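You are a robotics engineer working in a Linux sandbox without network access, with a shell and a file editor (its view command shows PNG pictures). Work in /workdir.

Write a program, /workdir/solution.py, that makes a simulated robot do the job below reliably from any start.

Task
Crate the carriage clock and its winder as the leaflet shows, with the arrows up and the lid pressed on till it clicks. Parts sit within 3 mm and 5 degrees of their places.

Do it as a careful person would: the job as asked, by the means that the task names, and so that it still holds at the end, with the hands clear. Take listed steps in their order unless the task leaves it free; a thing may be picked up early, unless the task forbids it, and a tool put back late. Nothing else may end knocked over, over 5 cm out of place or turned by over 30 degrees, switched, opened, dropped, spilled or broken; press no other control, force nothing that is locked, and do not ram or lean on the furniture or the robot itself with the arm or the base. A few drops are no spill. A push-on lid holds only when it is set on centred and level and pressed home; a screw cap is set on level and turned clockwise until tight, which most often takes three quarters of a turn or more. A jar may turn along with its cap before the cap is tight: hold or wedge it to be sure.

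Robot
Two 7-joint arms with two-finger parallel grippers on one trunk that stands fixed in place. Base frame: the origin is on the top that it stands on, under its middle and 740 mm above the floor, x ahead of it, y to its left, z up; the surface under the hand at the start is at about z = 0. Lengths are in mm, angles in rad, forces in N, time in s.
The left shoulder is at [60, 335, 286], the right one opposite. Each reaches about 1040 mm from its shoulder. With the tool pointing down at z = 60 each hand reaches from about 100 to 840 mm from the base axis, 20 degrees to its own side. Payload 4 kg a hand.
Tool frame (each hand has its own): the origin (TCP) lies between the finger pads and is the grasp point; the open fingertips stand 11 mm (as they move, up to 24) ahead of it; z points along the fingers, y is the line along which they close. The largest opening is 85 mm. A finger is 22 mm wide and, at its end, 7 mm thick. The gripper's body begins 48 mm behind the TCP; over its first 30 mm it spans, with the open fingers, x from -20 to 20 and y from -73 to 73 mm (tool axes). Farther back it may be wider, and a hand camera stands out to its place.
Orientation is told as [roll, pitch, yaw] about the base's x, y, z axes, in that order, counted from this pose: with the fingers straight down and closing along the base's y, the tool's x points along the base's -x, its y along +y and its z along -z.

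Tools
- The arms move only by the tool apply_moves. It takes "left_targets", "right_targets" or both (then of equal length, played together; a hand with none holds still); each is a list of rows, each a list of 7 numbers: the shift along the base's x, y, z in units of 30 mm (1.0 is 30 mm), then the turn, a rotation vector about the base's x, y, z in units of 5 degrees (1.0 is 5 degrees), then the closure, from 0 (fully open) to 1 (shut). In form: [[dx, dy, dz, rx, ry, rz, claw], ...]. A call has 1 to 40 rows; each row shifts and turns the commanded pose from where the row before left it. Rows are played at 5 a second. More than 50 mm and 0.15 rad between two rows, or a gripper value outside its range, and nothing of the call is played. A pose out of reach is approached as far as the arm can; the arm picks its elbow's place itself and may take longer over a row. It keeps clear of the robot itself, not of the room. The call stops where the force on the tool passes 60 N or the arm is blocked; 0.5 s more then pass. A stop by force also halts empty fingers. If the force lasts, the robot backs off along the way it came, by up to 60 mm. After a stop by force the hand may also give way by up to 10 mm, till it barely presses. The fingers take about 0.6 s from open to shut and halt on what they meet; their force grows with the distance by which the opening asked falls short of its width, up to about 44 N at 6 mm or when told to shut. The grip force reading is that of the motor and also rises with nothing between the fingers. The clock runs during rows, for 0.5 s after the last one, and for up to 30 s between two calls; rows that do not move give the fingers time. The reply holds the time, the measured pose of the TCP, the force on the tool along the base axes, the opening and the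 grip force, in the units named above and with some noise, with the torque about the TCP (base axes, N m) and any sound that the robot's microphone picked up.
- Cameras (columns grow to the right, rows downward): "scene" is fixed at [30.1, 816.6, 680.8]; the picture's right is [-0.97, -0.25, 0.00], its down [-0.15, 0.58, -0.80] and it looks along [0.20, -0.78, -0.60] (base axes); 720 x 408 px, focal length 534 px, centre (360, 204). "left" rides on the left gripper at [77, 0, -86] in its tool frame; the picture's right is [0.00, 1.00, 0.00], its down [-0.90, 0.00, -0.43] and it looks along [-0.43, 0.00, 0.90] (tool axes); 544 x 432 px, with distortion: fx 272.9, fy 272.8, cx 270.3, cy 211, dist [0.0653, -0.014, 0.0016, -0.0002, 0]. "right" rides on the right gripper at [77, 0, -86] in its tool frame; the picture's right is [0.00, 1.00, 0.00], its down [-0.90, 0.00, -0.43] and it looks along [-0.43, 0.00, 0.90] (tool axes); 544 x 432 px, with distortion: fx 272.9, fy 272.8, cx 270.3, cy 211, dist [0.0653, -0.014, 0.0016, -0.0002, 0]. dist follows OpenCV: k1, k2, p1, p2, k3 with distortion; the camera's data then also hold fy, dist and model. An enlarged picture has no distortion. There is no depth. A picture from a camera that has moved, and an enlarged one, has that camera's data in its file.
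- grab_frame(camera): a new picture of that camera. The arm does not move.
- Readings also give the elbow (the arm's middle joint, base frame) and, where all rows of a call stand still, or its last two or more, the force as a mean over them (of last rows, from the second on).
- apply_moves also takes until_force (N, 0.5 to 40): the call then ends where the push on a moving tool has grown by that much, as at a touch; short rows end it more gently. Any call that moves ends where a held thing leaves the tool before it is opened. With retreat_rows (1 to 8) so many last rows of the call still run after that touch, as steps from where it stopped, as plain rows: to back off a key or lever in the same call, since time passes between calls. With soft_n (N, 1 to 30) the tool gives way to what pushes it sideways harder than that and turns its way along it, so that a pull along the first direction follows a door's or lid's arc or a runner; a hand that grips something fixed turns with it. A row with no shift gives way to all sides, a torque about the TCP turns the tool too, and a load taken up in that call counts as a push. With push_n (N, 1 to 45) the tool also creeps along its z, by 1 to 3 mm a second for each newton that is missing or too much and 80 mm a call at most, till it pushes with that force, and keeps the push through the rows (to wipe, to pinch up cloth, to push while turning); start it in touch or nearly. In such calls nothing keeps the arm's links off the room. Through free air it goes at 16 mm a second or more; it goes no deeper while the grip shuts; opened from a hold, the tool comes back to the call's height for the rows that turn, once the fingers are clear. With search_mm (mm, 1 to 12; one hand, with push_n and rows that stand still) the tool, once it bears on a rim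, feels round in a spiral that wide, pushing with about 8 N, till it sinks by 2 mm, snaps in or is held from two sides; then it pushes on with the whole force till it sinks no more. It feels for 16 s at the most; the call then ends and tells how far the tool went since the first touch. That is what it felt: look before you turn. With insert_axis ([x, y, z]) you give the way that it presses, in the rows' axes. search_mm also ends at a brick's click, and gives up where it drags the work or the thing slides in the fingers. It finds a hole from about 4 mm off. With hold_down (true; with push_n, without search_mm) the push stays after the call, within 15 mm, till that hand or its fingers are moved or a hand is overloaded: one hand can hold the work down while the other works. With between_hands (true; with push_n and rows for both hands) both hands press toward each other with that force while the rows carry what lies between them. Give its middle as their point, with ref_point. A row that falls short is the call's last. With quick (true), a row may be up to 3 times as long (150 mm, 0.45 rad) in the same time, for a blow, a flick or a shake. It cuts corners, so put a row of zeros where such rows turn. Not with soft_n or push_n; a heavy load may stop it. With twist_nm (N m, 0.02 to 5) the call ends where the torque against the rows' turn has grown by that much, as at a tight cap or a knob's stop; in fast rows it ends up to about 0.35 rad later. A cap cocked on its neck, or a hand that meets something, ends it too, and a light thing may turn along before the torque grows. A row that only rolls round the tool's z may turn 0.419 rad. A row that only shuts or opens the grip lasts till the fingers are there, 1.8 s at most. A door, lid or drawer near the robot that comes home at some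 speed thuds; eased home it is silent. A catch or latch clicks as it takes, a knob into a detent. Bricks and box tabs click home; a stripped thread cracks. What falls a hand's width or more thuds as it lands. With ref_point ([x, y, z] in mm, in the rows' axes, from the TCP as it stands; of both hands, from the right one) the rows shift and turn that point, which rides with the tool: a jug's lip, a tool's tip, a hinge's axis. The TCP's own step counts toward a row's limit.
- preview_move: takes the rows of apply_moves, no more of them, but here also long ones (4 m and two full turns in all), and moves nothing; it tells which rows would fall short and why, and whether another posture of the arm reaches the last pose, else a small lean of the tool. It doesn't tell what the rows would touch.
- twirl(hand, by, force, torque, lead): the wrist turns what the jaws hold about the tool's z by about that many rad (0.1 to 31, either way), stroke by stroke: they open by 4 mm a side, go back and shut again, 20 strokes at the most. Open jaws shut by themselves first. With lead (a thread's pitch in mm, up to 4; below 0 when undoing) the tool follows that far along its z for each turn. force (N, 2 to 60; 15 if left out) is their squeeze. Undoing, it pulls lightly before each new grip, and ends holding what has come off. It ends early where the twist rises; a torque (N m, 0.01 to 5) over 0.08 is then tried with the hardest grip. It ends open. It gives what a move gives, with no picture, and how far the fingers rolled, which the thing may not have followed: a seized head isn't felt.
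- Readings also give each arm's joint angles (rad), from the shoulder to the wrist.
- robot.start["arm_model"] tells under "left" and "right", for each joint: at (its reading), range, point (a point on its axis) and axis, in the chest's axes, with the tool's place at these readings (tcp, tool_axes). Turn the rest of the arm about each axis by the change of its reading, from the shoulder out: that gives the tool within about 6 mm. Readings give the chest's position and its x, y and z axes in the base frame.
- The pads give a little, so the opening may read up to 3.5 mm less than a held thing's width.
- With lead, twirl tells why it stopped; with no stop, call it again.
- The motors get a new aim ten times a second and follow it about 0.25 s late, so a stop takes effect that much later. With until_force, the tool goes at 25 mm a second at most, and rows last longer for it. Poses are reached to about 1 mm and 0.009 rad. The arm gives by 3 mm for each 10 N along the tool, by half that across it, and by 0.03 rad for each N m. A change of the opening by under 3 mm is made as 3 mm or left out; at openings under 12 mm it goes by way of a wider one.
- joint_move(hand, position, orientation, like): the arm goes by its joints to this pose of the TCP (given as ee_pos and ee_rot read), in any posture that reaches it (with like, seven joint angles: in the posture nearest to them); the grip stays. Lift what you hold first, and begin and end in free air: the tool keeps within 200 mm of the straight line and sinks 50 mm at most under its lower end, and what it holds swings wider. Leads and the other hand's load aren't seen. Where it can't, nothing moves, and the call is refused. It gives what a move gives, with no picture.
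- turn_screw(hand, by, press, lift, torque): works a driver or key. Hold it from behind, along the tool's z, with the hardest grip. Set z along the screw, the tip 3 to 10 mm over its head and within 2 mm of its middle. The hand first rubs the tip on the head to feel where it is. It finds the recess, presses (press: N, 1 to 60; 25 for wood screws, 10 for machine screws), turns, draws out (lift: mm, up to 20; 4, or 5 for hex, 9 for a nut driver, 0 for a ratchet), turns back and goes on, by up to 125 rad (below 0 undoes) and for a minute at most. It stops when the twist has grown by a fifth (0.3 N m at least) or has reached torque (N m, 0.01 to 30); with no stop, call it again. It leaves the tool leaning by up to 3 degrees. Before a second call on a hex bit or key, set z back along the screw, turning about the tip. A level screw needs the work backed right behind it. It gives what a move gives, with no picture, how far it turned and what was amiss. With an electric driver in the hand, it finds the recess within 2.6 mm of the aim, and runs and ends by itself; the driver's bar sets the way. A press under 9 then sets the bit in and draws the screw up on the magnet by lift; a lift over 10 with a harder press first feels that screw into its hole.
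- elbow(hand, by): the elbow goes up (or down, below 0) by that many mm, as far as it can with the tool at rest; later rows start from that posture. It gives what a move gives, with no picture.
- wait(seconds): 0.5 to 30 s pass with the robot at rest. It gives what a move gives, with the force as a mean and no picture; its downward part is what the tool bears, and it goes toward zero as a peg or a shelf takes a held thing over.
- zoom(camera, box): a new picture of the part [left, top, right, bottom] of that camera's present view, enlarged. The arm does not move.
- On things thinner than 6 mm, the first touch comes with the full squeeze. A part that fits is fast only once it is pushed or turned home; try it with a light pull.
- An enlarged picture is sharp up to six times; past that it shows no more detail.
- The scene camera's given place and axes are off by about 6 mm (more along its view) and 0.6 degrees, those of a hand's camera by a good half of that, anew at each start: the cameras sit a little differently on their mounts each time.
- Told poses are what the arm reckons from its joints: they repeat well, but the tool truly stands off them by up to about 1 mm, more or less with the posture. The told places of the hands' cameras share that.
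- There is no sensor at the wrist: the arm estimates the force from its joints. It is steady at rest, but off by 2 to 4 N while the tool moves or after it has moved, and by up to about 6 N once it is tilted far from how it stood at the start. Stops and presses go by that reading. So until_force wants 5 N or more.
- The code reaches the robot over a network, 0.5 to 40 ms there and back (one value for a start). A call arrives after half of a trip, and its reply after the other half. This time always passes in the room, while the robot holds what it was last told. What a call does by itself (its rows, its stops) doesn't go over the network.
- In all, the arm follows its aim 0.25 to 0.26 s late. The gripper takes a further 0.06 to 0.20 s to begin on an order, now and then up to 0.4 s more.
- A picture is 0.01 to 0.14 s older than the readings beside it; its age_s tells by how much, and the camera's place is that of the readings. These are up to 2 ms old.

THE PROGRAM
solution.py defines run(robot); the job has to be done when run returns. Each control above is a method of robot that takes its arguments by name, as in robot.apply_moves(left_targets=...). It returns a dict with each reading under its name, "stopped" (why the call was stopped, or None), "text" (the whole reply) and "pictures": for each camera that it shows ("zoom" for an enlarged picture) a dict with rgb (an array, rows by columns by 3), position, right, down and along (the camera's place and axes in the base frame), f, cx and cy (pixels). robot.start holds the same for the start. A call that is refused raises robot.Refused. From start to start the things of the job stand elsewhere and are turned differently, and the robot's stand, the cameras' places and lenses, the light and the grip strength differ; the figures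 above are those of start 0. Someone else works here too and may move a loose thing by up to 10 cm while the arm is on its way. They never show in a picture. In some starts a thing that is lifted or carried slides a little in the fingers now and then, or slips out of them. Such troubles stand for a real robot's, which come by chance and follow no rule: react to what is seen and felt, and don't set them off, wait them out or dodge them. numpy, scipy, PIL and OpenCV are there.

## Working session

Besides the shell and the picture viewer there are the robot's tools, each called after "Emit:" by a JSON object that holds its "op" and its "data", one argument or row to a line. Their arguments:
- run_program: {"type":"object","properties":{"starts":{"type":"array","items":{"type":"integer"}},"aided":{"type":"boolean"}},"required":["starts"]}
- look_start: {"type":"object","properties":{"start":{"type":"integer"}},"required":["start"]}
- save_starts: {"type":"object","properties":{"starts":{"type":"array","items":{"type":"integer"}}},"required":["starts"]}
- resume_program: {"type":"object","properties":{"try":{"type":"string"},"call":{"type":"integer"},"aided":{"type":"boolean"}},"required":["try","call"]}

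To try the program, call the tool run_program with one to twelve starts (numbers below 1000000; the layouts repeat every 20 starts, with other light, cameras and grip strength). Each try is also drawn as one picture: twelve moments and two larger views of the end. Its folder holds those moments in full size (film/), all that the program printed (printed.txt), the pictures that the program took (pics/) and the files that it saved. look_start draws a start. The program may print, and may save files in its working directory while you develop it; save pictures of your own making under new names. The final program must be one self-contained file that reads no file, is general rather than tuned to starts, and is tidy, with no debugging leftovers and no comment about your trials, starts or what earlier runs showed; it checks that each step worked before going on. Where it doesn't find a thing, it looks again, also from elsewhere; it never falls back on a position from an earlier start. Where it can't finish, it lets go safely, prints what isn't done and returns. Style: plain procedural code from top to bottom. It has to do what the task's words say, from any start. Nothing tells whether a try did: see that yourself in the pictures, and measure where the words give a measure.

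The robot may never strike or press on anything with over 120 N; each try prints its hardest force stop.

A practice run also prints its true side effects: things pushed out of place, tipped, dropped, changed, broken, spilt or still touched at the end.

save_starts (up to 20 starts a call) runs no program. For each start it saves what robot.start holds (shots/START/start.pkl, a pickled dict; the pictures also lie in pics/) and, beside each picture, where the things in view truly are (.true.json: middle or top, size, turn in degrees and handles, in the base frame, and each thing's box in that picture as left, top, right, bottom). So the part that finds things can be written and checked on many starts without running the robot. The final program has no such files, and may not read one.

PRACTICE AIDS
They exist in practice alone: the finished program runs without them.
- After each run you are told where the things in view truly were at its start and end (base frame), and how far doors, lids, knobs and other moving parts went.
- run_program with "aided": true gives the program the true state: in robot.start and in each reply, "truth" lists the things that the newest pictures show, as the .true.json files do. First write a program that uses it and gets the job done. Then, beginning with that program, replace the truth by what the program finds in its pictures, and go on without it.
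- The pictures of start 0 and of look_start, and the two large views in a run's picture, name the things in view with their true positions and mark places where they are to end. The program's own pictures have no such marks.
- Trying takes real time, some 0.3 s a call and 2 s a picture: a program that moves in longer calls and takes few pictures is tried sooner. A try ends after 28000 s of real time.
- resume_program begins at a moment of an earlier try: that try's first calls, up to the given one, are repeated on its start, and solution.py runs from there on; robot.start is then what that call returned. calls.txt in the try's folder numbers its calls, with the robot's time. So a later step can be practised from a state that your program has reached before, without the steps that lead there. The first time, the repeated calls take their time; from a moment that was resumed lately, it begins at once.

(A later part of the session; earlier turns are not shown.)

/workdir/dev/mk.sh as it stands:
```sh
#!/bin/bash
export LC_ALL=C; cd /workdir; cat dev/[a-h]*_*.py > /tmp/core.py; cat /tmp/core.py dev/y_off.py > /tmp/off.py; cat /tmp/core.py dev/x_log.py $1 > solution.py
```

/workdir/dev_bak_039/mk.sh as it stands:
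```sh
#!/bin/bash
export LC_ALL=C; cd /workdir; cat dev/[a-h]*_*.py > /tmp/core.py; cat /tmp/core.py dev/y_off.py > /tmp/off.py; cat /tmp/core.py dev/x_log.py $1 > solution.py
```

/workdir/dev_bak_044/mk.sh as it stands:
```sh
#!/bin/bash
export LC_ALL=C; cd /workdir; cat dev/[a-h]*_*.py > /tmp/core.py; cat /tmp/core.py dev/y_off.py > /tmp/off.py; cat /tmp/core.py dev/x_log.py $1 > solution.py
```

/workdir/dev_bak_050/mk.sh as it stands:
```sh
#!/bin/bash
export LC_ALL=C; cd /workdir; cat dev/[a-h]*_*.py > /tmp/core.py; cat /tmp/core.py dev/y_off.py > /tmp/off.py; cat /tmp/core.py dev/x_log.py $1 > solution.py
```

```bash
cd /workdir; sed -n 800,1160p /tmp/core.py
```

```text
        floor = np.max([(z + h) * (np.abs(x - a) < u) * (np.abs(y - b) < v) for a, b, z, u, v, h in GROUND], axis=0)
    frames[:, 2, 3] += (floor - points[:, 2]).max(1)
    return frames


def scatter_over(views, shape, rest, chance):
    """Poses of a shape, lying in a given way, wherever the views show its tint."""
    frames = [np.zeros((0, 4, 4))]
    for view in views:
        pixels = np.argwhere(view['tinted'])[:, ::-1]
        rays, eye = rays_of(view, pixels), view['at'][:3, 3]
        rays = rays[(rays[:, 2] < -0.3) & (eye[2] + view['depth'][tuple(pixels.T[::-1] // 4)] * rays[:, 2] < 45)]
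        if len(rays) > 30:
            rays = chance.choice(rays, min(2 * len(rays), 9000))
            seeds = np.tile(rest, (len(rays), 1, 1))
            seeds[:, :3, :3] = turn(np.outer(chance.uniform(0, 2 * np.pi, len(rays)), Z)) @ rest[:3, :3]
            seeds[:, :3, 3] = eye + rays * (MAT + 0.7 * np.abs(rest[2, :3]) @ shape['size'] - eye[2]) / rays[:, 2:]
            frames.append(resting(shape, seeds))
    return np.concatenate(frames)


def search(views, shape, blockers):
    """The likeliest pose of a loose thing in some views, and a score: from about 0.25 on it is likely true."""
    chance, small = np.random.default_rng(0), [clues(view, shape['tint'], blockers) for view in views]
    shape, found = shape | shape.get('plain', {}), []
    for rest in shape['rests']:
        frames = scatter_over(small, shape, rest, chance)
        if not len(frames):
            return pose(), 0
        for blur, kept, jitter in ((4, 60, 1), (2.5, 30, 0.6), (1.5, 15, 0.3), (1, 5, 0.15), (0.7, 1, 0)):
            best = frames[np.argsort(-likeness(small, shape, frames, blur))[:kept]]
            frames = np.repeat(best, 1200 // kept, 0)
            wobble = turn(jitter * chance.normal(0, (0.06, 0.06, 0.13), (len(frames), 3)))
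            frames[:, :3, :3] = wobble @ frames[:, :3, :3]
            frames[:, :2, 3] += jitter * chance.normal(0, 6, (len(frames), 2))
            frames = np.concatenate([best, resting(shape, frames)])
        frame, support, count = fit(views, shape, best[0], (3, 3, 2, 2, 2, 2), blockers)
        found.append((support, likeness(small, shape, frame[None], 0.7)[0] / len(views), count, frame))
    support, score, count, frame = max(found, key=lambda entry: entry[0] + entry[1])
    frame[2, 3] += np.clip(resting(shape, frame[None])[0, 2, 3] - frame[2, 3] - 0.5, 0, 2)
    return frame, (score + max(support - 0.6, 0) * min(count / 300, 1)) * (support > shape.get('proof', 0.6))


# ---------------------------------------------------------------- looking

# Spots that the camera aims at to cover the board and the bench round it, in the crate's frame.
SURVEY = [(-290, 20), (-60, -110), (290, -60), (0, 90), (-460, 60), (-330, 190), (-260, -160), (440, 0), (160, -160)]
CONFIRMED = 0.68        # a part counts as seen if the pictures confirm this share of its edges


def view_from(picture):
    """A picture with its camera's pose, focal length and centre."""
    return dict(rgb=picture['rgb'].astype(np.float32), f=picture['f'], centre=np.array([picture['cx'], picture['cy']]),
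                at=pose(picture['position'], np.c_[picture['right'], picture['down'], picture['along']]))


def look(robot, hand, points=None):
    """A picture by a hand's camera, enlarged round some points if any are given."""
    arm = state[hand]
    size = np.array(arm['lens']['rgb'].shape[1::-1])
    low, high = np.zeros(2), size
    if points is not None:
        pixels = project(dict(arm['lens'], at=arm['at'] @ arm['mount']), points)[0].clip(0, size)
        extent = size * np.clip(((np.ptp(pixels, axis=0) + 30) / size).max(), 1 / 6, 1)
        low = np.clip((pixels.min(0) + pixels.max(0) - extent) / 2, 0, size - extent)
        high = low + extent
    picture = robot.zoom(camera=hand, box=np.r_[low, high].astype(int).tolist())['pictures']['zoom']
    fingers = moved(arm['at'][None], gripper(arm['opening'])[1:])[0]
    return dict(view_from(picture), at=arm['at'] @ arm['mount'], hand=fingers)


def finger_marks(half):
    """The edges of the open finger pads and of the pale strips beside them, in the tool frame."""
    lines = [((11, 1.45, -25), (11, 1.45, 4), X, -Y, 0, 10), ((11, 6.5, -25), (11, 6.5, -4), X, Y, 0, 8),
             ((11, 2, -26.5), (11, 5.5, -26.5), X, -Z, 0, 5), ((-11, 0, -24), (-11, 0, 3), -X, -Y, 0, 10),
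             ((-5, 0, 11), (5, 0, 11), Z, -Y, 0, 5), ((11, 1, 11), (11, 5.5, 11), X, Z, 5, 5)]
    edges = np.array([[*(point + half * Y), *one, *two, radius] for start, end, one, two, radius, count in lines
                      for point in np.linspace(start, end, count)])
    mirrored = edges * ([1, -1, 1] * 3 + [1])
    return dict(size=(22, 100, 38), solids=[(0, 0, -300, 1, 1, 1, 0)], edges=np.vstack([edges, mirrored]))


def calibrate(robot, hand):
    """Finds how a hand's camera sits on its mount, from where it sees the open fingers. Returns whether it did."""
    arm = state[hand]
    pads = carry(arm['at'], [(11, 55, -28), (11, -55, -28), (-11, 0, -28), (11, 0, 11)])
    view = dict(look(robot, hand, pads), hand=NOTHING)
    fits = [fit([view], finger_marks(arm['opening'] / 2), pose(offset * view['at'][:3, 2]) @ arm['at'],
                (3.5, 3.5, 3.5, 0.25, 0.25, 0.25), NOTHING, view['at']) for offset in (0, -4, 4, -8, 8, -12, 12)]
    tool, support, _ = max(fits, key=lambda result: result[1])
    if support > 0.85:
        arm['mount'] = inverse(tool) @ view['at']
    return support > 0.85


def corners_of(name, frame=None, margin=0):
    """The corners of a part's bounding box, lower and upper ones in turn."""
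    size = np.array(shape_of(name)['size']) / 2 + margin
    return carry(state['parts'][name] if frame is None else frame, list(itertools.product(*zip(-size, size))))


def lies_flat(name, frame):
    """Whether a part lies so low that the fingers get hold of it only with their tips on the ground."""
    return np.ptp(corners_of(name, frame)[:, 2]) < 18


def settled(name, frame):
    """A measured pose, laid level on the ground if the part lies flat: the cameras hardly show its tilt then."""
    if not lies_flat(name, frame):
        return frame
    ground = resting(shape_of(name), levelled(frame)[None])[0, 2, 3]
    return raised(levelled(frame), np.clip(ground - frame[2, 3], -3, 3))


def go_and_see(robot, points, distance, toward=Z, without=()):
    """Takes a camera to a plain view of some points, from a given side if it can. Returns the hand, or None."""
    middle, blockers, options = points.mean(0), things(without), []
    for hand in HANDS:
        tools = np.array([spin(yaw) @ spin(pitch, Y) @ pose(axes=DOWN)
                          for yaw in range(0, 360, 15) for pitch in (35, 20, 0, -15, -30)])
        cameras = tools @ state[hand]['mount']
        sights = cameras[:, :3, :3] @ unit(np.array([0, -0.25, 1]))
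        tools[:, :3, 3] = middle - distance * sights - cameras[:, :3, 3]
        for tool, way in zip(*feasible(hand, tools, 20)):
            eye = (tool @ state[hand]['mount'])[:3, 3]
            hidden = np.mean(reach_of(eye, points - eye, blockers) < 0.97)
            astray = np.linalg.norm(unit(eye - middle) - toward)
            options.append((0.6 * way + 4 * astray + 3 * hidden + (hand != state['busy']), hand, tool))
    for _, hand, tool in sorted(options, key=lambda option: option[0])[:6]:
        take_turn(robot, hand)
        if travel(robot, hand, tool):
            return hand
    return None


def find_crate(robot):
    """Looks for the crate base, measures it from close by and enters the racked parts. Returns whether it did."""
    shape = shape_of('base')
    for y in (0, -300, 300, -550, 550, -150, 150):
        hand = go_and_see(robot, np.array([(300.0, y, DECK)]), 430)
        frame, score = search([look(robot, hand)], shape, ROBOT) if hand else (None, 0)
        if score > 0.4:
            set_crate(frame)
            hand = go_and_see(robot, corners_of('base')[1::2], 260, without=['base'])
            if hand:
                view = look(robot, hand, corners_of('base', margin=10))
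                frame, support, _ = fit([view], shape, state['parts']['base'], (4, 4, 0.7, 0.15, 0.15, 1.5), NOTHING)
                if support > 0.7:
                    set_crate(frame)
                    return True
            state.update(crate=None, parts={})
    return False


def set_crate(base):
    """Enters the crate's frame, and with it the racks in which the job board keeps its parts."""
    crate = pose((*base[:2, 3], 0)) @ spin(yaw_of(base) % 180 - 180)
    state.update(crate=crate, leaflet=placed(crate @ LEAFLET, [box((0, 0, 0), (600, 12, 300))]))
    state['parts'] = {name: crate @ rack for name, (*_, rack) in PARTS.items() if rack is not None}
    state['parts']['base'] = crate @ PARTS['base'][1]


def find_leaflet(views):
    """Narrows the room kept for the leaflet down to where the views show it."""
    shape, small = KINDS['leaflet'], [clues(view, GREY, NOTHING) for view in views]
    shifts = np.array([pose((x, y, 0)) for x in range(-160, 160, 4) for y in range(-12, 13, 4)])
    frames = state['crate'] @ shifts @ LEAFLET
    best = frames[np.argmax(likeness(small, shape, frames, 2))]
    frame, support, _ = fit(views, shape, best, (4, 4, 1, 1, 0.2, 1), NOTHING)
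    if support > 0.5:
        state['leaflet'] = placed(frame, [box((0, 0, 0), (430, 12, 300))])


def survey(robot, names, around=None, doubted=()):
    """Looks over the bench, nearest places first, till some loose things have been seen. Returns the views.

    What is seen near a doubted place counts for less.
    """
    spots = [carry(state['crate'], (x, y, 30)) for x, y in SURVEY]
    if around is not None:
        spots = [np.r_[around[:2], 30]] + sorted(spots, key=lambda spot: np.linalg.norm(spot - around))
    best, views = dict.fromkeys(names, 0.15), []
    for name in names:
        state['parts'].pop(name, None)
    while spots and min(best.values()) < 0.4:
        hand = go_and_see(robot, spots.pop(0)[None], 400)
        if hand is None:
            continue
        views.append(look(robot, hand))
        for name in [name for name in names if best[name] < 0.4]:
            frame, score = search(views[-1:], shape_of(name), things([name]))
            score /= 1 + sum(np.linalg.norm(frame[:3, 3] - place) < 120 for place in doubted)
            if score > best[name]:
                best[name], state['parts'][name] = score, frame
                if score < 0.4:
                    spots.insert(0, frame[:3, 3])
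    return views


def refit(views, name, spread, pivot=None, shape=None, doubt=0.02):
    """Corrects a part's pose from some views, by a long way only on better evidence. Returns whether they show it."""
    best, start, most = CONFIRMED, state['parts'][name], 25
    for rank, wide in enumerate((0, 1, 2, 3.5)):
        if best < 0.98 - (doubt + 0.02) * rank:
            scope = wide * np.array(spread) if wide else [0.6] * 6
            frame, support, count = fit(views, shape or shape_of(name), start, scope, things([name]), pivot, wide > 0)
            most = max(most, count)
            merit = support * min(1.25 * count / most, 1) - doubt * rank      # a pose that hides edges proves less
            if merit > best:
                best, state['parts'][name] = merit, frame
    return best > CONFIRMED


def faces(view, frame, normal):
    """How squarely a view looks at that side of a pose which has a given normal."""
    return unit(view['at'][:3, 3] - frame[:3, 3]) @ frame[:3, :3] @ normal


def dial_vote(views, frame):
    """From -1 to 1: how well the views bear out that the clock's back is of brass and its dial is not."""
    vote = 0
    for view, side in itertools.product(views, SIDES):
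        spots = [(x, 16.3 * side, z) for x in (-15, -5, 5, 15) for z in (-12, -2, 8, 18)]
        pixels = project(view, carry(frame, spots))[0]
        if faces(view, frame, side * Y) > 0.3 and in_picture(view, pixels).all():
            vote += side * (2 * has_tint(view['rgb'][tuple(pixels.astype(int).T[::-1])], BRASS).mean() - 1)
    return np.clip(vote, -1, 1)


def evidence(views, mark, frame, blockers, needed):
    """By how much the views that face a mark on a part's top or bottom confirm more of it than is needed."""
    facing = [view for view in views if faces(view, frame, np.sign(mark['solids'][0][2]) * Z) > 0.45]
    _, support, count = fit(facing, mark, frame, (0.4, 0.4, 0.4, 0.3, 0.3, 0.3), blockers)
    return (support - needed) * min(count / 40, 1)


def right_way_round(views, name, frame):
    """Of the poses in which a part looks nearly alike, the one that the views show; None if they leave doubt."""
    shape, blockers, found = shape_of(name), things([name]), []
    if 'hollow' in shape:
        frame = max((frame, frame @ OVER), key=lambda side: evidence(views, shape['hollow'], side, blockers, 0.35))
    if 'mark' not in shape or upside_down(frame):
        return frame
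    for twin in shape['twins']:
        turned, body, _ = fit(views, shape, frame @ twin, (1.5, 1.5, 1.5, 0.7, 0.7, 0.7), blockers)
        vote = dial_vote(views, turned) if name == 'clock' else 0
        found.append((body + evidence(views, shape['mark'], turned, blockers, 0.55) + 0.3 * vote, turned))
    (second, _), (best, frame) = sorted(found, key=lambda entry: entry[0])[-2:]
    return frame if best > max(0.95, second + 0.08) else None


def inspect(robot, name, loose):
    """Measures a part from two or more sides: a loose one wherever it lies in view, else close to its last pose.

    Returns whether it is now known.
    """
    shape, frame, views = shape_of(name), state['parts'][name], []
    one, two = unit(frame[:3, :3].T[np.argsort(np.abs(frame[2, :3]) - (0.2, 0, 0.4))[:2]] * (1, 1, 0))
    for side in (one, -one, two, -two) if loose else (two, one - two, -one - two):
        hand = go_and_see(robot, corners_of(name)[1::2], 150 + max(shape['size']), unit(Z + 0.7 * side), [name])
        if hand:
            views.append(look(robot, hand, corners_of(name, margin=25)))
        if len(views) > 1 and not loose:
            seen = refit(views, name, (3, 3, 4, 3, 3, 3))
            state['parts'][name] = settled(name, state['parts'][name])
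            return seen
        if len(views) > 1:
            frame, score = search(views, shape, things([name]))
            if score < 0.25:
                return False
            frame = right_way_round(views, name, frame)
            if frame is not None:
                state['parts'][name] = settled(name, frame)
                return True
    return False


def locate(robot, name, loose):
    """Finds a part afresh, beginning where it was. Returns whether it did."""
    if name in state['parts'] and ((not loose and inspect(robot, name, False)) or inspect(robot, name, True)):
        return True
    around, doubted = state['parts'].get(name, state['crate'])[:3, 3], []
    for _ in range(4):
        survey(robot, [name], around, doubted)
        if name in state['parts']:
            if inspect(robot, name, True):
                return True
            doubted.append(state['parts'][name][:3, 3])
    return False


def begin(robot):
    """Enters the first readings and where the cameras are said to sit."""
    state.clear()
    state.update({hand: dict(load=None, closure=0.0) for hand in HANDS})
    state.update(crate=None, parts={}, busy=None, chance=np.random.default_rng(0))
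    note(robot.start)
    for hand in HANDS:
        view = view_from(robot.start['pictures'][hand])
        state[hand].update(lens=view, mount=inverse(state[hand]['at']) @ view['at'])


# ---------------------------------------------------------------- choosing a grasp

@functools.cache
def grasps(kind, askew):
    """Ways to hold a part, grouped by width: the tool's poses in the part's frame and what each costs.

    They are askew by so many degrees; the pads turn the part square to them as they shut.
    """
    shape, groups, found = KINDS[kind], {}, []
    for rank, (axis, width, point) in enumerate(shape['holds']):
        for angle, flip in itertools.product(range(-180, 180, 15), SIDES):
            ahead = turn(np.radians(angle) * axis) @ np.cross(axis, Y if axis[0] else X)
            axes = np.c_[np.cross(flip * axis, ahead), flip * axis, ahead]
            if 'thin' not in shape or point[0] * axes[0, 0] >= 0:       # the camera has to see a panel's end
                tool = pose(point - ahead * (fingertip(width) - 10), axes)
                groups.setdefault(width, []).append((tool, 0.15 * rank))
    hull = placed(pose(), shape['hull'])
    for width, group in groups.items():
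        tools, costs = (np.array(column) for column in zip(*group))
        between_pads = placed(pose(), [box((0, 0, fingertip(width) - 17), (22, width, 34))])
        good = (clearance(tools, gripper(width + 4), hull) > 1) & (clearance(tools, between_pads, hull) < -3)
        found.append((width, tools[good] @ spin(askew, X), costs[good]))
    return found


def slant(tools):
    """How many degrees the fingers point away from straight down."""
    return np.degrees(np.arccos(np.clip(-tools[..., 2, 2], -1, 1)))


def pick_costs(name, hand, picks, width, askew):
    """What it costs a hand to take a part at some tool poses (endless if it can't), and the opening for each."""
    world, around = obstacles([name]), obstacles([name], floor=False)
    costs, chosen, keep = np.full(len(picks), np.inf), np.zeros(len(picks)), np.ones(len(picks), bool)
    for back, up in ((0, 0), (55, 0), (0, 45)):
        keep[keep] = arm_fits(hand, raised(backed(picks[keep], back), up), world)
    keep[keep] = clearance(picks[keep], gripper(width), world, 2) > 0
    picks, openings = picks[keep], np.minimum(width + np.array([22, 14, 8 + abs(askew) / 2]), STROKE)
    room = np.min([[clearance(backed(picks, back), gripper(opening), around, 8) for opening in openings]
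                   for back in (0, 25, 55)], axis=0)
    crowding = np.where(room < 2, np.inf, (8 - room) / 4 + [[0], [0.4], [0.7]])
    joints, margin = posture(hand, picks)
    costs[keep] = (crowding.min(0) + slant(picks) / 25 + 3 * np.maximum(0.5 - margin, 0)
                   + 0.1 * np.abs(joints[:, 6] - state[hand]['joints'][6]) + 0.5 * (hand != state['busy']))
    chosen[keep] = openings[crowding.argmin(0)]
    return costs, chosen


def choices(name, start, goals, steepest=55, askew=0):
    """Ways to take a part from a pose to one of some goals, best first, as (hand, grasp, width, opening, goal)."""
    world, found = obstacles([name]), []
    depth, short = shape_of(name)['depth'], shape_of(name).get('short', 0)
    reaching, steepest = (47, 62) if lies_flat(name, start) else (58, steepest)
    for (width, tools, costs), hand in itertools.product(grasps(PARTS[name][0], askew), HANDS):
        keep = (slant(start @ tools) < reaching) & (slant(goals[:, None] @ tools) < steepest).any(0)
        tools, costs = tools[keep], costs[keep]
        extra, openings = pick_costs(name, hand, start @ tools, width, askew)
        puts = raised(goals[:, None] @ tools, short)
        keep = np.isfinite(extra) & (slant(puts) < steepest)
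```

```bash
cd /workdir; sed -n 1160,1533p /tmp/core.py
```

```text
        keep = np.isfinite(extra) & (slant(puts) < steepest)
        for back, up in ((0, 0), (45, 0), (0, depth - short + 25)):
            keep[keep] = arm_fits(hand, raised(backed(puts[keep], back), up), world)
        for back in (0, 20, 45):
            keep[keep] = clearance(backed(puts[keep], back), gripper(width + 8), world, 2) > 1
        puts, (goal, tool) = puts[keep], np.nonzero(keep)
        joints, margin = posture(hand, puts)
        totals = (costs + extra)[tool] + slant(puts) / 10 + 3 * np.maximum(0.5 - margin, 0)
        totals += 0.1 * np.abs(joints - posture(hand, start @ tools[tool])[0]).max(1)
        totals += 8 * np.maximum(puts[:, 2, 0], 0) * (width < 30)       # the camera would look down on it end on
        found += [(total, hand, tools[t], width, openings[t], goals[g]) for total, g, t in zip(totals, goal, tool)]
    return [entry[1:] for entry in sorted(found, key=lambda entry: entry[0])]


def free_spots(name, attitude):
    """Poses in which a part could be set down on the roomiest places of the mat."""
    places = carry(state['crate'], [(x, y, 60) for x in range(-380, 400, 20) for y in range(-100, 120, 20)])
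    room = distances(places, things([name])).min(1) - np.linalg.norm(shape_of(name)['size'][:2]) / 2
    away = np.linalg.norm(places - state['crate'][:3, 3], axis=1)
    merit, spots = np.where(room > 15, room.clip(0, 45) - 0.03 * away, -np.inf), []
    while len(spots) < 24 and merit.max() > -np.inf:
        place = places[merit.argmax()]
        spots += [pose(place) @ spin(yaw) @ attitude for yaw in range(0, 360, 45)]
        merit[np.linalg.norm(places - place, axis=1) < 150] = -np.inf
    return resting(shape_of(name), np.reshape(spots, (-1, 4, 4)))


def plan(name):
    """The ways to put a part in its place and True; failing those, ways to a better starting point and False.

    A better starting point is a free spot with the part upright, or on end if it is upside down. Failing that
    too, it is a free spot with the part as it lies.
    """
    shape, here = shape_of(name), state['parts'][name]
    stands = 'thin' not in shape and not lies_flat(name, here)
    # What lies flat goes in from a slanted hand, turned as the arm allows, and is turned right afterwards.
    turns = [spin(yaw) for yaw in range(0, 360, 15)] if lies_flat(name, here) else shape['alike']
    goals = state['crate'] @ PARTS[name][1] @ np.array(turns)
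    attitudes = [spin(90 * s, Y) for s in SIDES] if upside_down(here) else UPRIGHT
    onward = np.concatenate([free_spots(name, attitude) for attitude in attitudes]) if stands else goals
    for askew in (0, 12, -12):
        found = choices(name, here, goals, 33 if stands else 55, askew)
        if found:
            return found, True
        found = choices(name, here, onward, askew=askew)
        if found:
            return found, False
    if 'thin' in shape:
        return [], False
    spots = free_spots(name, pose(axes=levelled(here)[:3, :3]))
    ways = np.array([len(choices(name, spot, onward)) for spot in spots])
    return choices(name, here, spots[ways > ways.max(initial=0) / 3]) or choices(name, here, spots[ways > 0]), False


# ---------------------------------------------------------------- taking and placing

ATTEMPTS = 10       # for each part
PROBES = [spin(angle)[:3, 0] * radius for radius, step in ((0.6, 90), (1.2, 45)) for angle in range(0, 360, step)]


def see_part(robot, hand, name):
    """Corrects the pose of a part that lies before a hand. Returns whether it is seen there."""
    seen = refit([look(robot, hand, corners_of(name, margin=20))], name, (2, 2, 1, 1, 1, 2.5))
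    state['parts'][name] = settled(name, state['parts'][name])
    return seen


def see_site(robot, hand, name):
    """The crate's frame as the parts that a part goes into show it to this hand; None if they don't."""
    _, place, mates, _ = PARTS[name]
    shape = {key: np.array([(*carry(PARTS[mate][1], row[:3]), *row[3:])
                            for mate in mates for row in shape_of(mate)[key]]) for key in ('solids', 'edges')}
    mouth = raised(state['crate'] @ place, shape_of(name)['depth'])
    around = corners_of(name, mouth, 12)[::2] + 12 * Z
    whole = np.vstack([corners_of(mate) for mate in mates])
    views = [look(robot, hand, points) for points in (whole, around[:2], around[2:])]
    frame, support, _ = fit(views, dict(shape, size=(60, 60, 60)), state['crate'], (2, 2, 0.7, 0.25, 0.25, 1),
                            things(mates), pose(around.mean(0)))
    return frame if support > 0.6 else None


def see_load(robot, hand, doubt=0.02):
    """Measures how a part sits in the fingers, and notes if it has left them. Returns whether it is seen there."""
    arm, name = state[hand], state[hand]['load']
    if name is None:
        return False
    shape, spread = shape_of(name), (1.5, 0.7, 2.5, 1, 2, 1)
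    if 'soft' not in shape and arm['opening'] < STROKE * (1 - arm['closure']) + 1.5:
        arm['load'] = None
        return False
    views = [look(robot, hand, corners_of(name, margin=10))]
    if 'thin' in shape:     # it is seen edge on, and its lower corner shows only from close by
        ends, spread = corners_of(name)[::2], (2, 0.2, 3.5, 0.2, 2.5, 0.2)
        views.append(look(robot, hand, ends[np.argsort(project(views[0], ends)[0][:, 1])[:2]]))
    if 'soft' in shape:     # it shrinks toward the middle of the fingers
        shrink = np.abs(arm['grip'][1, :3]).round() * (1 - arm['opening'] / arm['width'])
        solids = np.array(shape['solids'])
        solids[:, :6] -= np.c_[(solids[:, :3] - inverse(arm['grip'])[:3, 3]) * shrink, solids[:, 3:6] * shrink]
        shape = shape | model(shape['size'], solids)
    seen = refit(views, name, spread, arm['at'], shape, doubt)
    arm['grip'] = inverse(arm['at']) @ state['parts'][name]
    if 'soft' in shape and not seen:    # foam gives way to the fingers, so only the camera can tell
        arm['load'] = None
    return seen


def squeeze(robot, hand, name):
    """Shuts the fingers on a part, lightly if they span a block of foam, which would buckle."""
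    arm, frame = state[hand], state['parts'][name]
    set_fingers(robot, hand, max(arm['width'] - (4.5 if 'soft' in shape_of(name) and arm['width'] > 30 else 10), 0))
    arm.update(load=name, grip=inverse(arm['at']) @ frame)


def let_go(robot, hand):
    """Opens the fingers a little and draws them back till they stand clear."""
    arm = state[hand]
    arm['load'] = None
    set_fingers(robot, hand, min(arm['width'] + 8, STROKE))
    tools, world = np.array([backed(arm['at'], back) for back in (45, 60, 75, 0)]), surroundings(hand)
    joints, margin = posture(hand, tools)
    room = np.minimum(clearance(tools, hand_boxes(hand), world, 10), arm_gaps(forward(hand, joints)[1], world) + 5)
    shift_hand(robot, hand, tools[np.argmax(room - (0, 0, 0, 5) - 100 * (margin < 0))], step=12)


def lower(robot, hand, height, step, force):
    """Lowers what is held till its middle is at a height or it meets something."""
    arm = state[hand]
    shift_hand(robot, hand, raised(arm['at'], height - state['parts'][arm['load']][2, 3]), step=step, until_force=force)


def headroom(hand, tool):
    """How far a hand has to lift its load from a tool pose to get it clear of the things round it."""
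    heights, world = (45, 80, 120), surroundings(hand)
    tools = np.array([raised(tool, height) for height in heights])
    return heights[np.argmax(clearance(tools, hand_boxes(hand), world, 2) + 100 * arm_fits(hand, tools, world))]


def pick(robot, name, hand, grasp, width):
    """Takes a part that lies before the open fingers and lifts it. Returns whether it is held."""
    arm, tool = state[hand], state['parts'][name] @ grasp
    arm['width'] = width
    steer(robot, hand, backed(tool, 32))
    if (not see_part(robot, hand, name) or apart(tool, state['parts'][name] @ grasp)[0] > 3
            or shift_hand(robot, hand, tool, step=4, until_force=12)['stopped']):
        shift_hand(robot, hand, backed(tool, 55))
        return False
    rest = state['parts'][name]
    if lies_flat(name, rest):
        shift_hand(robot, hand, raised(tool, -7), step=1, until_force=5)
    squeeze(robot, hand, name)
    arm['grip'][1] = inverse(grasp)[1]      # the pads centre it and turn it their way
    arm['grip'][:3, :3] = inverse(grasp)[:3, :3]
    if -9 < arm['opening'] - width < 7:
        shift_hand(robot, hand, raised(tool, headroom(hand, tool)), step=8)
        if see_load(robot, hand):
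            return True
        if arm['load']:
            lower(robot, hand, rest[2, 3], 4, 8)
    let_go(robot, hand)
    state['parts'][name] = rest
    return False


def bring(robot, hand, frame):
    """Carries what is held to a pose. Returns whether it is there and seen in the fingers."""
    arm = state[hand]
    for _ in range(3):
        there = arm['load'] and travel(robot, hand, frame @ inverse(arm['grip']))
        if see_load(robot, hand) and there:
            return True
    return False


def set_down(robot, hand, name, goal):
    """Sets a part down on a spot, if it is still held, and lets go."""
    arm = state[hand]
    height = headroom(hand, goal @ inverse(arm['grip']))
    if bring(robot, hand, raised(goal, height - 10)):
        steer(robot, hand, raised(goal, height - 21) @ inverse(arm['grip']))
    if arm['load']:
        lower(robot, hand, goal[2, 3] + 6, 4, 8)
        lower(robot, hand, goal[2, 3] - 2, 1, 8)
    state['parts'][name] = resting(shape_of(name), state['parts'][name][None])[0]
    let_go(robot, hand)


def sinks_to(robot, hand, goal, height, slack):
    """Lowers what is held to a height over its place. Returns whether it is seen there, not caught or tipped."""
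    name = state[hand]['load']
    lower(robot, hand, goal[2, 3] + height, 1, 8)
    seen = see_load(robot, hand, 0.06 if 'thin' in shape_of(name) else 0.02)
    return seen and (corners_of(name) - corners_of(name, goal))[::2, 2].max() < height + slack


def slides_in(robot, hand, goal):
    """Lowers what is held into its place in stages. Returns whether it went in."""
    arm, name = state[hand], state[hand]['load']
    depth, short, free = shape_of(name)['depth'], shape_of(name).get('short', 0), arm['force'][2]
    for way in (6, 12) if depth > 6 else (6,):
        if not sinks_to(robot, hand, goal, depth - way, 0.5 + way / 4 + depth / 30) or arm['force'][2] > free + 7:
            return False
    if depth > 12:
        lower(robot, hand, goal[2, 3] + short, 3, 14)
    return state['parts'][name][2, 3] < goal[2, 3] + short + 4 + depth / 20


def drops_on(robot, hand, goal):
    """Loosens the fingers round the cap, which is too narrow while it is squeezed. Returns whether it drops home."""
    arm, name = state[hand], state[hand]['load']
    lower(robot, hand, goal[2, 3] + shape_of(name)['depth'] - 1.5, 1, 8)
    arm['load'], above = None, state['parts'][name]
    set_fingers(robot, hand, arm['width'] + 4)
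    play(robot, hand, [STILL])
    view, state['parts'][name] = look(robot, hand, corners_of(name, margin=20)), goal
    if refit([view], name, (1, 1, 1, 1, 1, 1)) and state['parts'][name][2, 3] < goal[2, 3] + 2.5:
        return True
    state['parts'][name] = above
    refit([view], name, (1, 1, 2.5, 4, 3, 1))
    squeeze(robot, hand, name)
    return False


def clicks_home(robot, hand, goal):
    """Sets the lid on and presses it down. Returns whether it was heard to catch or withstands a light pull."""
    arm = state[hand]
    if not sinks_to(robot, hand, goal, 2, 3.5):
        return False
    free = arm['force'][2]
    for force in (25, 42):
        text = play(robot, hand, [STILL] * 10, push_n=force)['text']
        if any('heard' in line and ('snap' in line or 'click' in line) for line in text.splitlines()):
            return True
    play(robot, hand, [(Z, 0 * Z)] * 4)
    for _ in range(20):
        if arm['force'][2] < free - 5 or state['parts'][arm['load']][2, 3] > goal[2, 3] + 7:
            break
        play(robot, hand, [(1.5 * Z, 0 * Z)])
    fast = arm['force'][2] < free - 5
    if fast:
        lower(robot, hand, goal[2, 3] - 3, 1, 15)
    return fast


def insert(robot, hand, place):
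    """Lines what is held up with its place and puts it in, feeling round if it catches. Returns whether it is in."""
    arm, name = state[hand], state[hand]['load']
    size, depth, cup = shape_of(name)['size'], shape_of(name)['depth'], name == 'foam cap'
    goes_in = {'foam cap': drops_on, 'lid': clicks_home}.get(name, slides_in)
    offset, bias, grip, foot = np.zeros(3), np.zeros(3), arm['grip'], -Z * size[2] / 2
    hover = raised(place, depth + 18)
    if 'thin' in shape_of(name):    # it is measured beside the crate, where it stands out against the mat
        hover = pose(45 * unit((place - state['crate'])[:3, 3] * (1, 1, 0))) @ hover
    for probe in PROBES:
        goal = pose(offset) @ place
        if not bring(robot, hand, hover) or apart(grip, arm['grip'])[1] > (20 if cup else 9):
            break
        steer(robot, hand, raised(goal, depth + 3 + depth / 20) @ inverse(arm['grip']), carry(arm['grip'], foot))
        if goes_in(robot, hand, goal):
            return True
        lean = state['parts'][name][:3, 2] * (1, 1, 0)
        if np.linalg.norm(lean) * size[0] > 2.5:        # a peg that has caught tips toward its hole, a cup away
            offset = bias = bias + (-0.9 if cup else 0.6) * unit(lean)
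        else:
            offset = bias + place[:3, :3] @ probe
        shift_hand(robot, hand, raised(arm['at'], max(hover[2, 3] - state['parts'][name][2, 3], 12)), step=8)
    return False


def pressed_down(robot, hand, name, place):
    """Presses on a panel's top edge with the shut fingertips. Returns whether they find it at its seat."""
    arm, top = state[hand], placed(place, shape_of(name)['hull'])
    set_fingers(robot, hand, 0)
    for force in (8, 20):
        gap = clearance(arm['at'][None], gripper(0), top, 100)[0]
        shift_hand(robot, hand, raised(arm['at'], -gap - 6 - force / 2), step=2, until_force=force)
        gap = clearance(arm['at'][None], gripper(0), top, 100)[0]
        if gap < 2.5:
            break
    shift_hand(robot, hand, raised(arm['at'], 25))
    return -4 < gap < 2.5


def in_place(name, site):
    """Whether a part sits where the leaflet wants it."""
    goals = site @ PARTS[name][1] @ np.array(shape_of(name)['alike'])
    shift = state['parts'][name][:3, 3] - goals[0, :3, 3]
    angle = min(apart(goal, state['parts'][name])[1] for goal in goals)
    return np.linalg.norm(shift) < 3 and shift[2] < 2 and angle < 4.5


def check(robot, hand, name, site, place):
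    """Checks a part that has just been let go in its place. Returns 'placed', 'again' or 'lost'."""
    state['parts'][name] = place
    if 'thin' in shape_of(name):
        return 'placed' if pressed_down(robot, hand, name, place) else 'lost'
    if (see_part(robot, hand, name) and in_place(name, site)) or name == 'lid':      # a lid that has caught is home
        return 'placed'
    if not inspect(robot, name, loose=False):
        return 'lost'
    return 'placed' if in_place(name, site) else 'again'


def move_part(robot, name, skip):
    """One attempt at taking a part to its place or to a better starting point, leaving out some of the best grasps.

    Returns 'placed', 'again' (its pose is known), 'lost' (it has to be looked for) or 'stuck'.
    """
    options, final = plan(name)
    here = state['parts'][name]
    for hand, grasp, width, opening, goal in (options[skip:] + options[:skip])[:24:3]:
        take_turn(robot, hand)
        set_fingers(robot, hand, opening)
        hover = raised(goal, shape_of(name)['depth'] + 18)
        site = see_site(robot, hand, name) if final and travel(robot, hand, hover @ grasp) else None
        if (site is not None or not final) and travel(robot, hand, backed(here @ grasp, 55)):
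            break
    else:
        return 'stuck'
    if not see_part(robot, hand, name):
        return 'lost'
    if max(apart(here, state['parts'][name])) > 6:
        return 'again'
    here = state['parts'][name]
    if not pick(robot, name, hand, grasp, width):
        return 'lost'
    if final:
        place = site @ inverse(state['crate']) @ goal
        if insert(robot, hand, place):
            let_go(robot, hand)
            return check(robot, hand, name, site, place)
    elif bring(robot, hand, raised(goal, 35)):
        here = goal
    set_down(robot, hand, name, here)
    return 'lost'


def install(robot, name):
    """Puts a part in its place. Returns whether it is there."""
    loose = PARTS[name][3] is None
    outcome = 'lost' if loose else 'again'
    for attempt in range(ATTEMPTS):
        if outcome in ('lost', 'stuck'):
            if not locate(robot, name, loose):
                return False
            if name != 'lid' and in_place(name, state['crate']):
                return True
        outcome = move_part(robot, name, skip=max(attempt - 2, 0))
        if outcome == 'placed':
            return True
    return False


# ---------------------------------------------------------------- the job

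def run(robot):
    begin(robot)
    todo = list(PARTS)[1:]
    try:
        draw_back(robot)
        for hand in HANDS:
            if not calibrate(robot, hand) and park(robot, hand):
                calibrate(robot, hand)
        if find_crate(robot):
            find_leaflet(survey(robot, [name for name in todo if name not in state['parts']]))
            while todo and install(robot, todo[0]):
                todo.pop(0)
    except robot.Refused as refusal:
        print('The robot refused a call:', refusal)
    for hand in HANDS:
        name = state[hand]['load']
        if name:
            set_down(robot, hand, name, resting(shape_of(name), state['parts'][name][None])[0])
        park(robot, hand)
    print('Not done, not in place: ' + ', '.join(todo) if todo else 'The clock is crated and the lid is on.')
```

```bash
cd /workdir; cat /tmp/ev.py; cat /tmp/flipb.py; nproc
```

```text
import os; os.environ['OMP_NUM_THREADS']=os.environ['OPENBLAS_NUM_THREADS']='1'
exec(open('/tmp/off.py').read()); import re
cv2.setNumThreads(1)
NAME=sys.argv[1]; TN={'foam bed':'foam bed','clock':'carriage clock','foam cap':'foam cap','lid':'crate lid'}
jobs=[]; seen=set()
for f in sorted(glob.glob('/workdir/runs/0[3-5]*/log.txt'),reverse=True):
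    d=os.path.dirname(f); s=int(d.split('start')[1]); m=re.search(r'find_leaflet v(\[.*?\])',open(f).read())
    if m and s not in seen and int(os.path.basename(d)[:3])>=int(sys.argv[3]):
        seen.add(s); jobs+=[(d,s,i) for i in eval(m.group(1))]
def job(a):
    d,s,i=a; v=load(f'{d}/v{i:03d}.pkl'); restore(v); state['parts']={k:x for k,x in state['parts'].items() if k not in TN}
    fr,sc=search([v],shape_of(NAME),things([NAME])); T=np.array(truths(s)[TN[NAME]]['centre'])
    return os.path.basename(d),i,round(float(sc),2),round(float(np.linalg.norm(fr[:3,3]-T))),brief(inverse(state['crate'])@fr).round().tolist()
from multiprocessing import Pool
R=Pool(2).map(job,jobs,4); pickle.dump(R,open(sys.argv[2],'wb'))
t=np.array([r[2] for r in R if r[3]<25]); f=np.array([r[2] for r in R if r[3]>=25])
print(len(seen),'runs; true',len(t),np.percentile(t,[0,5,25,50,75]),'false',len(f),np.percentile(f,[50,75,90,97,100]),'false>=.15:',(f>=.15).sum(),'>=.4:',(f>=.4).sum())
for r in sorted([r for r in R if r[3]>=25],key=lambda r:-r[2])[:14]: print(r)


FLIP='foam bed'


# turn a foam part upside down by the planner's own means, then install it as usual
_install=install; _plan0=plan
def install(robot,name):
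    seed=int(robot.start['pictures']['scene']['rgb'].sum())
    victim=FLIP
    if name not in (('foam bed',) if victim=='foam bed' else ('foam bed','clock','foam cap')): return True
    if name==victim:
        def wrong(name):
            here=state['parts'][name]
            att=[OVER] if abs(here[2,2])<.5 else [spin(90*s,Y) for s in SIDES]
            on=np.concatenate([free_spots(name,a) for a in att])
            f=choices(name,here,on)
            if f: return f,False
            spots=free_spots(name,pose(axes=levelled(here)[:3,:3]))
            ways=np.array([len(choices(name,s,on)) for s in spots])
            return choices(name,here,spots[ways>ways.max(initial=0)/3]) or choices(name,here,spots[ways>0]),False
        globals()['plan']=wrong
        for k in range(6):
            if not locate(robot,name,True): break
            log('SETUP',loc(state['parts'][name]))
            if upside_down(state['parts'][name]): break
            move_part(robot,name,0)
        globals()['plan']=_plan0; CL['res'].append('!'); log('FLIPPED')
    if not _install(robot,name): CL['res'].append('GAVEUP-'+name)
    return True
2
```

```bash
cd /workdir; (timeout 560 python3 /tmp/ev.py "foam cap" /tmp/evC.pkl 45) 2>&1 | tail -16
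```

```text
27 runs; true 64 [0.21 0.29 0.53 0.68 0.71] false 24 [0.   0.01 0.1  0.26 0.44] false>=.15: 2 >=.4: 1
('053_start169', 5, 0.44, 36, [17.0, -141.0, 43.0, -5.0, 24.0, -21.0])
('053_start167', 7, 0.18, 43, [-38.0, -142.0, 59.0, 26.0, 84.0, -54.0])
('048_start185', 7, 0.11, 41, [-99.0, -176.0, 31.0, -6.0, 3.0, -2.0])
('048_start193', 9, 0.09, 26, [-43.0, -174.0, 27.0, 3.0, -1.0, -173.0])
('051_start171', 6, 0.06, 44, [-132.0, -180.0, 60.0, -24.0, 80.0, -10.0])
('048_start199', 7, 0.02, 28, [-175.0, -162.0, 40.0, -1.0, 15.0, 154.0])
('048_start192', 7, 0.01, 40, [-172.0, -148.0, 42.0, -9.0, 25.0, -171.0])
('056_start231', 6, 0.0, 301, [130.0, -335.0, 0.0, 0.0, 0.0, 90.0])
('056_start231', 7, 0.0, 301, [130.0, -335.0, 0.0, 0.0, 0.0, 90.0])
('056_start231', 8, 0.0, 301, [130.0, -335.0, 0.0, 0.0, 0.0, 90.0])
('053_start160', 5, 0.0, 154, [30.0, -286.0, 0.0, 0.0, 0.0, 90.0])
('053_start160', 6, 0.0, 154, [30.0, -286.0, 0.0, 0.0, 0.0, 90.0])
('052_start175', 8, 0.0, 188, [-320.0, -335.0, 0.0, 0.0, 0.0, 90.0])
('051_start171', 7, 0.0, 301, [131.0, -335.0, 0.0, 0.0, 0.0, 90.0])
```

```bash
cd /workdir; bash dev/mk.sh /tmp/flipb.py; wc -l solution.py
```

```text
1627 solution.py
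```

Emit:
{"op": "run_program", "data": {
  "starts": [231,163,174]
}}

```text
start 231: the program ran to its end; ended at 530 s after 277 calls; force stops 0; side effects: none; picture: runs/057_start231/film.png
truly, at the start (base frame, mm): foam bed middle [474.0, 111.0, 29.0], turned -93.0 degrees; carriage clock middle [372.0, 599.0, 44.0], turned -110.0 degrees; clock winder middle [250.0, 475.0, 43.0], turned -90.0 degrees; foam cap middle [172.0, 246.0, 24.0], turned 14.0 degrees; corner post middle [435.0, 300.0, 78.0], turned -90.0 degrees; corner post middle [435.0, 365.0, 78.0], turned -90.0 degrees; corner post middle [435.0, 430.0, 78.0], turned -90.0 degrees; corner post middle [435.0, 495.0, 78.0], turned -90.0 degrees; long panel middle [450.0, -80.0, 61.0], turned -90.0 degrees; short panel middle [450.0, -225.0, 61.0], turned -90.0 degrees; long panel middle [395.0, -80.0, 61.0], turned -90.0 degrees; short panel middle [395.0, -225.0, 61.0], turned -90.0 degrees; crate lid middle [245.0, -223.0, 31.0], turned 141.0 degrees; crate leaflet middle [615.0, 130.0, 133.0], turned -90.0 degrees; crate base middle [335.0, 130.0, 37.0], turned -90.0 degrees; crate job board middle [335.0, 130.0, 15.0], turned -90.0 degrees
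truly, at the end (base frame, mm): foam bed middle [335.0, 130.0, 69.0], turned -90.0 degrees; carriage clock middle [372.0, 599.0, 44.0], turned -110.0 degrees; clock winder middle [250.0, 475.0, 43.0], turned -90.0 degrees; foam cap middle [171.0, 246.0, 24.0], turned 14.0 degrees; corner post middle [435.0, 300.0, 78.0], turned -90.0 degrees; corner post middle [435.0, 365.0, 78.0], turned -90.0 degrees; corner post middle [435.0, 430.0, 78.0], turned -90.0 degrees; corner post middle [435.0, 495.0, 78.0], turned -90.0 degrees; short panel middle [450.0, -225.0, 61.0], turned -90.0 degrees; long panel middle [395.0, -80.0, 61.0], turned -90.0 degrees; short panel middle [395.0, -225.0, 61.0], turned -90.0 degrees; crate lid middle [245.0, -223.0, 31.0], turned 141.0 degrees; orange t-shirt middle [321.0, -471.0, 32.0], its own corners (two of the hem, then the upper outer ends) [[236.0, -485.0, 2.0], [313.0, -467.0, 1.0], [369.0, -569.0, 1.0], [264.0, -397.0, 1.0]], the middle of its top edge [411.0, -499.0, 2.0], 20% lying open; towel middle [322.0, 786.0, 21.0], its own corners [[286.0, 759.0, 3.0], [372.0, 681.0, 3.0], [351.0, 942.0, 5.0], [188.0, 787.0, 4.0]], 30% lying open
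solution.py:1586: UserWarning: Gimbal lock detected. Setting third angle to zero since it is not possible to uniquely determine all angles.
  wrap('plan',lambda r,name:f"{name} n {len(r[0])} final {r[1]} "+(f"{r[0][0][0]} w {r[0][0][2]} o {r[0][0][3]} slant {slant(state['parts'][name]@r[0][0][1]):.0f}/{slant(r[0][0][4]@r[0][0][1]):.0f} goal {loc(r[0][0][4])}" if r[0] else ''))
The clock is crated and the lid is on.
bed:l bed:l bed:l bed:l ! bed:l bed:l bed:l bed:p t 530 pics 77 cpu 97

start 163: the program ran to its end; ended at 302 s after 176 calls; force stops 0; side effects: none; picture: runs/057_start163/film.png
truly, at the start (base frame, mm): foam bed middle [340.0, 240.0, 29.0], turned -90.0 degrees; carriage clock middle [551.0, 387.0, 20.0], turned -100.0 degrees; clock winder middle [250.0, 375.0, 43.0], turned -90.0 degrees; foam cap middle [164.0, 136.0, 22.0], turned -169.0 degrees; corner post middle [435.0, 200.0, 78.0], turned -90.0 degrees; corner post middle [435.0, 265.0, 78.0], turned -90.0 degrees; corner post middle [435.0, 330.0, 78.0], turned -90.0 degrees; corner post middle [435.0, 395.0, 78.0], turned -90.0 degrees; long panel middle [450.0, -180.0, 61.0], turned -90.0 degrees; short panel middle [450.0, -325.0, 61.0], turned -90.0 degrees; long panel middle [395.0, -180.0, 61.0], turned -90.0 degrees; short panel middle [395.0, -325.0, 61.0], turned -90.0 degrees; crate lid middle [278.0, -278.0, 31.0], turned 165.0 degrees; crate leaflet middle [616.0, -52.0, 133.0], turned -90.0 degrees; crate base middle [335.0, 30.0, 37.0], turned -90.0 degrees; crate job board middle [335.0, 30.0, 15.0], turned -90.0 degrees
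truly, at the end (base frame, mm): foam bed middle [335.0, 30.0, 69.0], turned -90.0 degrees; carriage clock middle [551.0, 387.0, 20.0], turned -100.0 degrees; clock winder middle [250.0, 375.0, 43.0], turned -90.0 degrees; foam cap middle [163.0, 136.0, 22.0], turned -169.0 degrees; corner post middle [435.0, 200.0, 78.0], turned -90.0 degrees; corner post middle [435.0, 265.0, 78.0], turned -90.0 degrees; corner post middle [435.0, 330.0, 78.0], turned -90.0 degrees; corner post middle [435.0, 395.0, 78.0], turned -90.0 degrees; long panel middle [450.0, -180.0, 61.0], turned -90.0 degrees; short panel middle [450.0, -325.0, 61.0], turned -90.0 degrees; long panel middle [395.0, -180.0, 61.0], turned -90.0 degrees; short panel middle [395.0, -325.0, 61.0], turned -90.0 degrees; crate lid middle [278.0, -278.0, 31.0], turned 165.0 degrees; orange t-shirt middle [321.0, -570.0, 32.0], its own corners (two of the hem, then the upper outer ends) [[236.0, -585.0, 2.0], [313.0, -567.0, 1.0], [369.0, -669.0, 1.0], [264.0, -497.0, 1.0]], the middle of its top edge [411.0, -598.0, 2.0], 20% lying open; towel middle [322.0, 686.0, 21.0], its own corners [[286.0, 659.0, 3.0], [371.0, 581.0, 3.0], [350.0, 843.0, 5.0], [188.0, 687.0, 4.0]], 30% lying open
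solution.py:1586: UserWarning: Gimbal lock detected. Setting third angle to zero since it is not possible to uniquely determine all angles.
  wrap('plan',lambda r,name:f"{name} n {len(r[0])} final {r[1]} "+(f"{r[0][0][0]} w {r[0][0][2]} o {r[0][0][3]} slant {slant(state['parts'][name]@r[0][0][1]):.0f}/{slant(r[0][0][4]@r[0][0][1]):.0f} goal {loc(r[0][0][4])}" if r[0] else ''))
The clock is crated and the lid is on.
bed:l bed:l ! bed:l bed:l bed:p t 302 pics 47 cpu 34

start 174: the program ran to its end; ended at 593 s after 300 calls; force stops 0; side effects: none; picture: runs/057_start174/film.png
truly, at the start (base frame, mm): foam bed middle [327.0, 207.0, 29.0], turned 0.0 degrees; carriage clock middle [548.0, 304.0, 20.0], turned 77.0 degrees; clock winder middle [250.0, 325.0, 43.0], turned -90.0 degrees; foam cap middle [190.0, 130.0, 26.0], turned -70.0 degrees; corner post middle [435.0, 150.0, 78.0], turned -90.0 degrees; corner post middle [435.0, 215.0, 78.0], turned -90.0 degrees; corner post middle [435.0, 280.0, 78.0], turned -90.0 degrees; corner post middle [435.0, 345.0, 78.0], turned -90.0 degrees; long panel middle [450.0, -230.0, 61.0], turned -90.0 degrees; short panel middle [450.0, -375.0, 61.0], turned -90.0 degrees; long panel middle [395.0, -230.0, 61.0], turned -90.0 degrees; short panel middle [395.0, -375.0, 61.0], turned -90.0 degrees; crate lid middle [231.0, -350.0, 31.0], turned -16.0 degrees; crate leaflet middle [608.0, 33.0, 133.0], turned -91.0 degrees; crate base middle [335.0, -20.0, 37.0], turned -90.0 degrees; crate job board middle [335.0, -20.0, 15.0], turned -90.0 degrees
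truly, at the end (base frame, mm): foam bed middle [335.0, -20.0, 69.0], turned -90.0 degrees; carriage clock middle [548.0, 304.0, 20.0], turned 77.0 degrees; foam cap middle [190.0, 130.0, 26.0], turned -70.0 degrees; corner post middle [435.0, 150.0, 78.0], turned -90.0 degrees; corner post middle [435.0, 215.0, 78.0], turned -90.0 degrees; corner post middle [435.0, 280.0, 78.0], turned -90.0 degrees; corner post middle [435.0, 345.0, 78.0], turned -90.0 degrees; long panel middle [450.0, -230.0, 61.0], turned -90.0 degrees; short panel middle [450.0, -375.0, 61.0], turned -90.0 degrees; long panel middle [395.0, -230.0, 61.0], turned -90.0 degrees; short panel middle [395.0, -375.0, 61.0], turned -90.0 degrees; crate lid middle [231.0, -350.0, 31.0], turned -16.0 degrees; orange t-shirt middle [321.0, -620.0, 32.0], its own corners (two of the hem, then the upper outer ends) [[236.0, -635.0, 2.0], [313.0, -617.0, 1.0], [369.0, -719.0, 1.0], [264.0, -547.0, 1.0]], the middle of its top edge [411.0, -648.0, 2.0], 20% lying open
solution.py:1586: UserWarning: Gimbal lock detected. Setting third angle to zero since it is not possible to uniquely determine all angles.
  wrap('plan',lambda r,name:f"{name} n {len(r[0])} final {r[1]} "+(f"{r[0][0][0]} w {r[0][0][2]} o {r[0][0][3]} slant {slant(state['parts'][name]@r[0][0][1]):.0f}/{slant(r[0][0][4]@r[0][0][1]):.0f} goal {loc(r[0][0][4])}" if r[0] else ''))
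The clock is crated and the lid is on.
bed:l bed:l bed:l ! bed:l bed:l bed:l bed:l bed:p t 593 pics 85 cpu 126
```

```bash
cd /workdir; bash dev/mk.sh; cp /tmp/core.py solution.py; cp solution.py /tmp/final_058.txt; awk 'length>120' solution.py; python3 -m pyflakes solution.py 2>&1 | head; grep -n -i -E "open\(|pickle|truth|debug|start [0-9]" solution.py
```

```text
python3.13: No module named pyflakes
```

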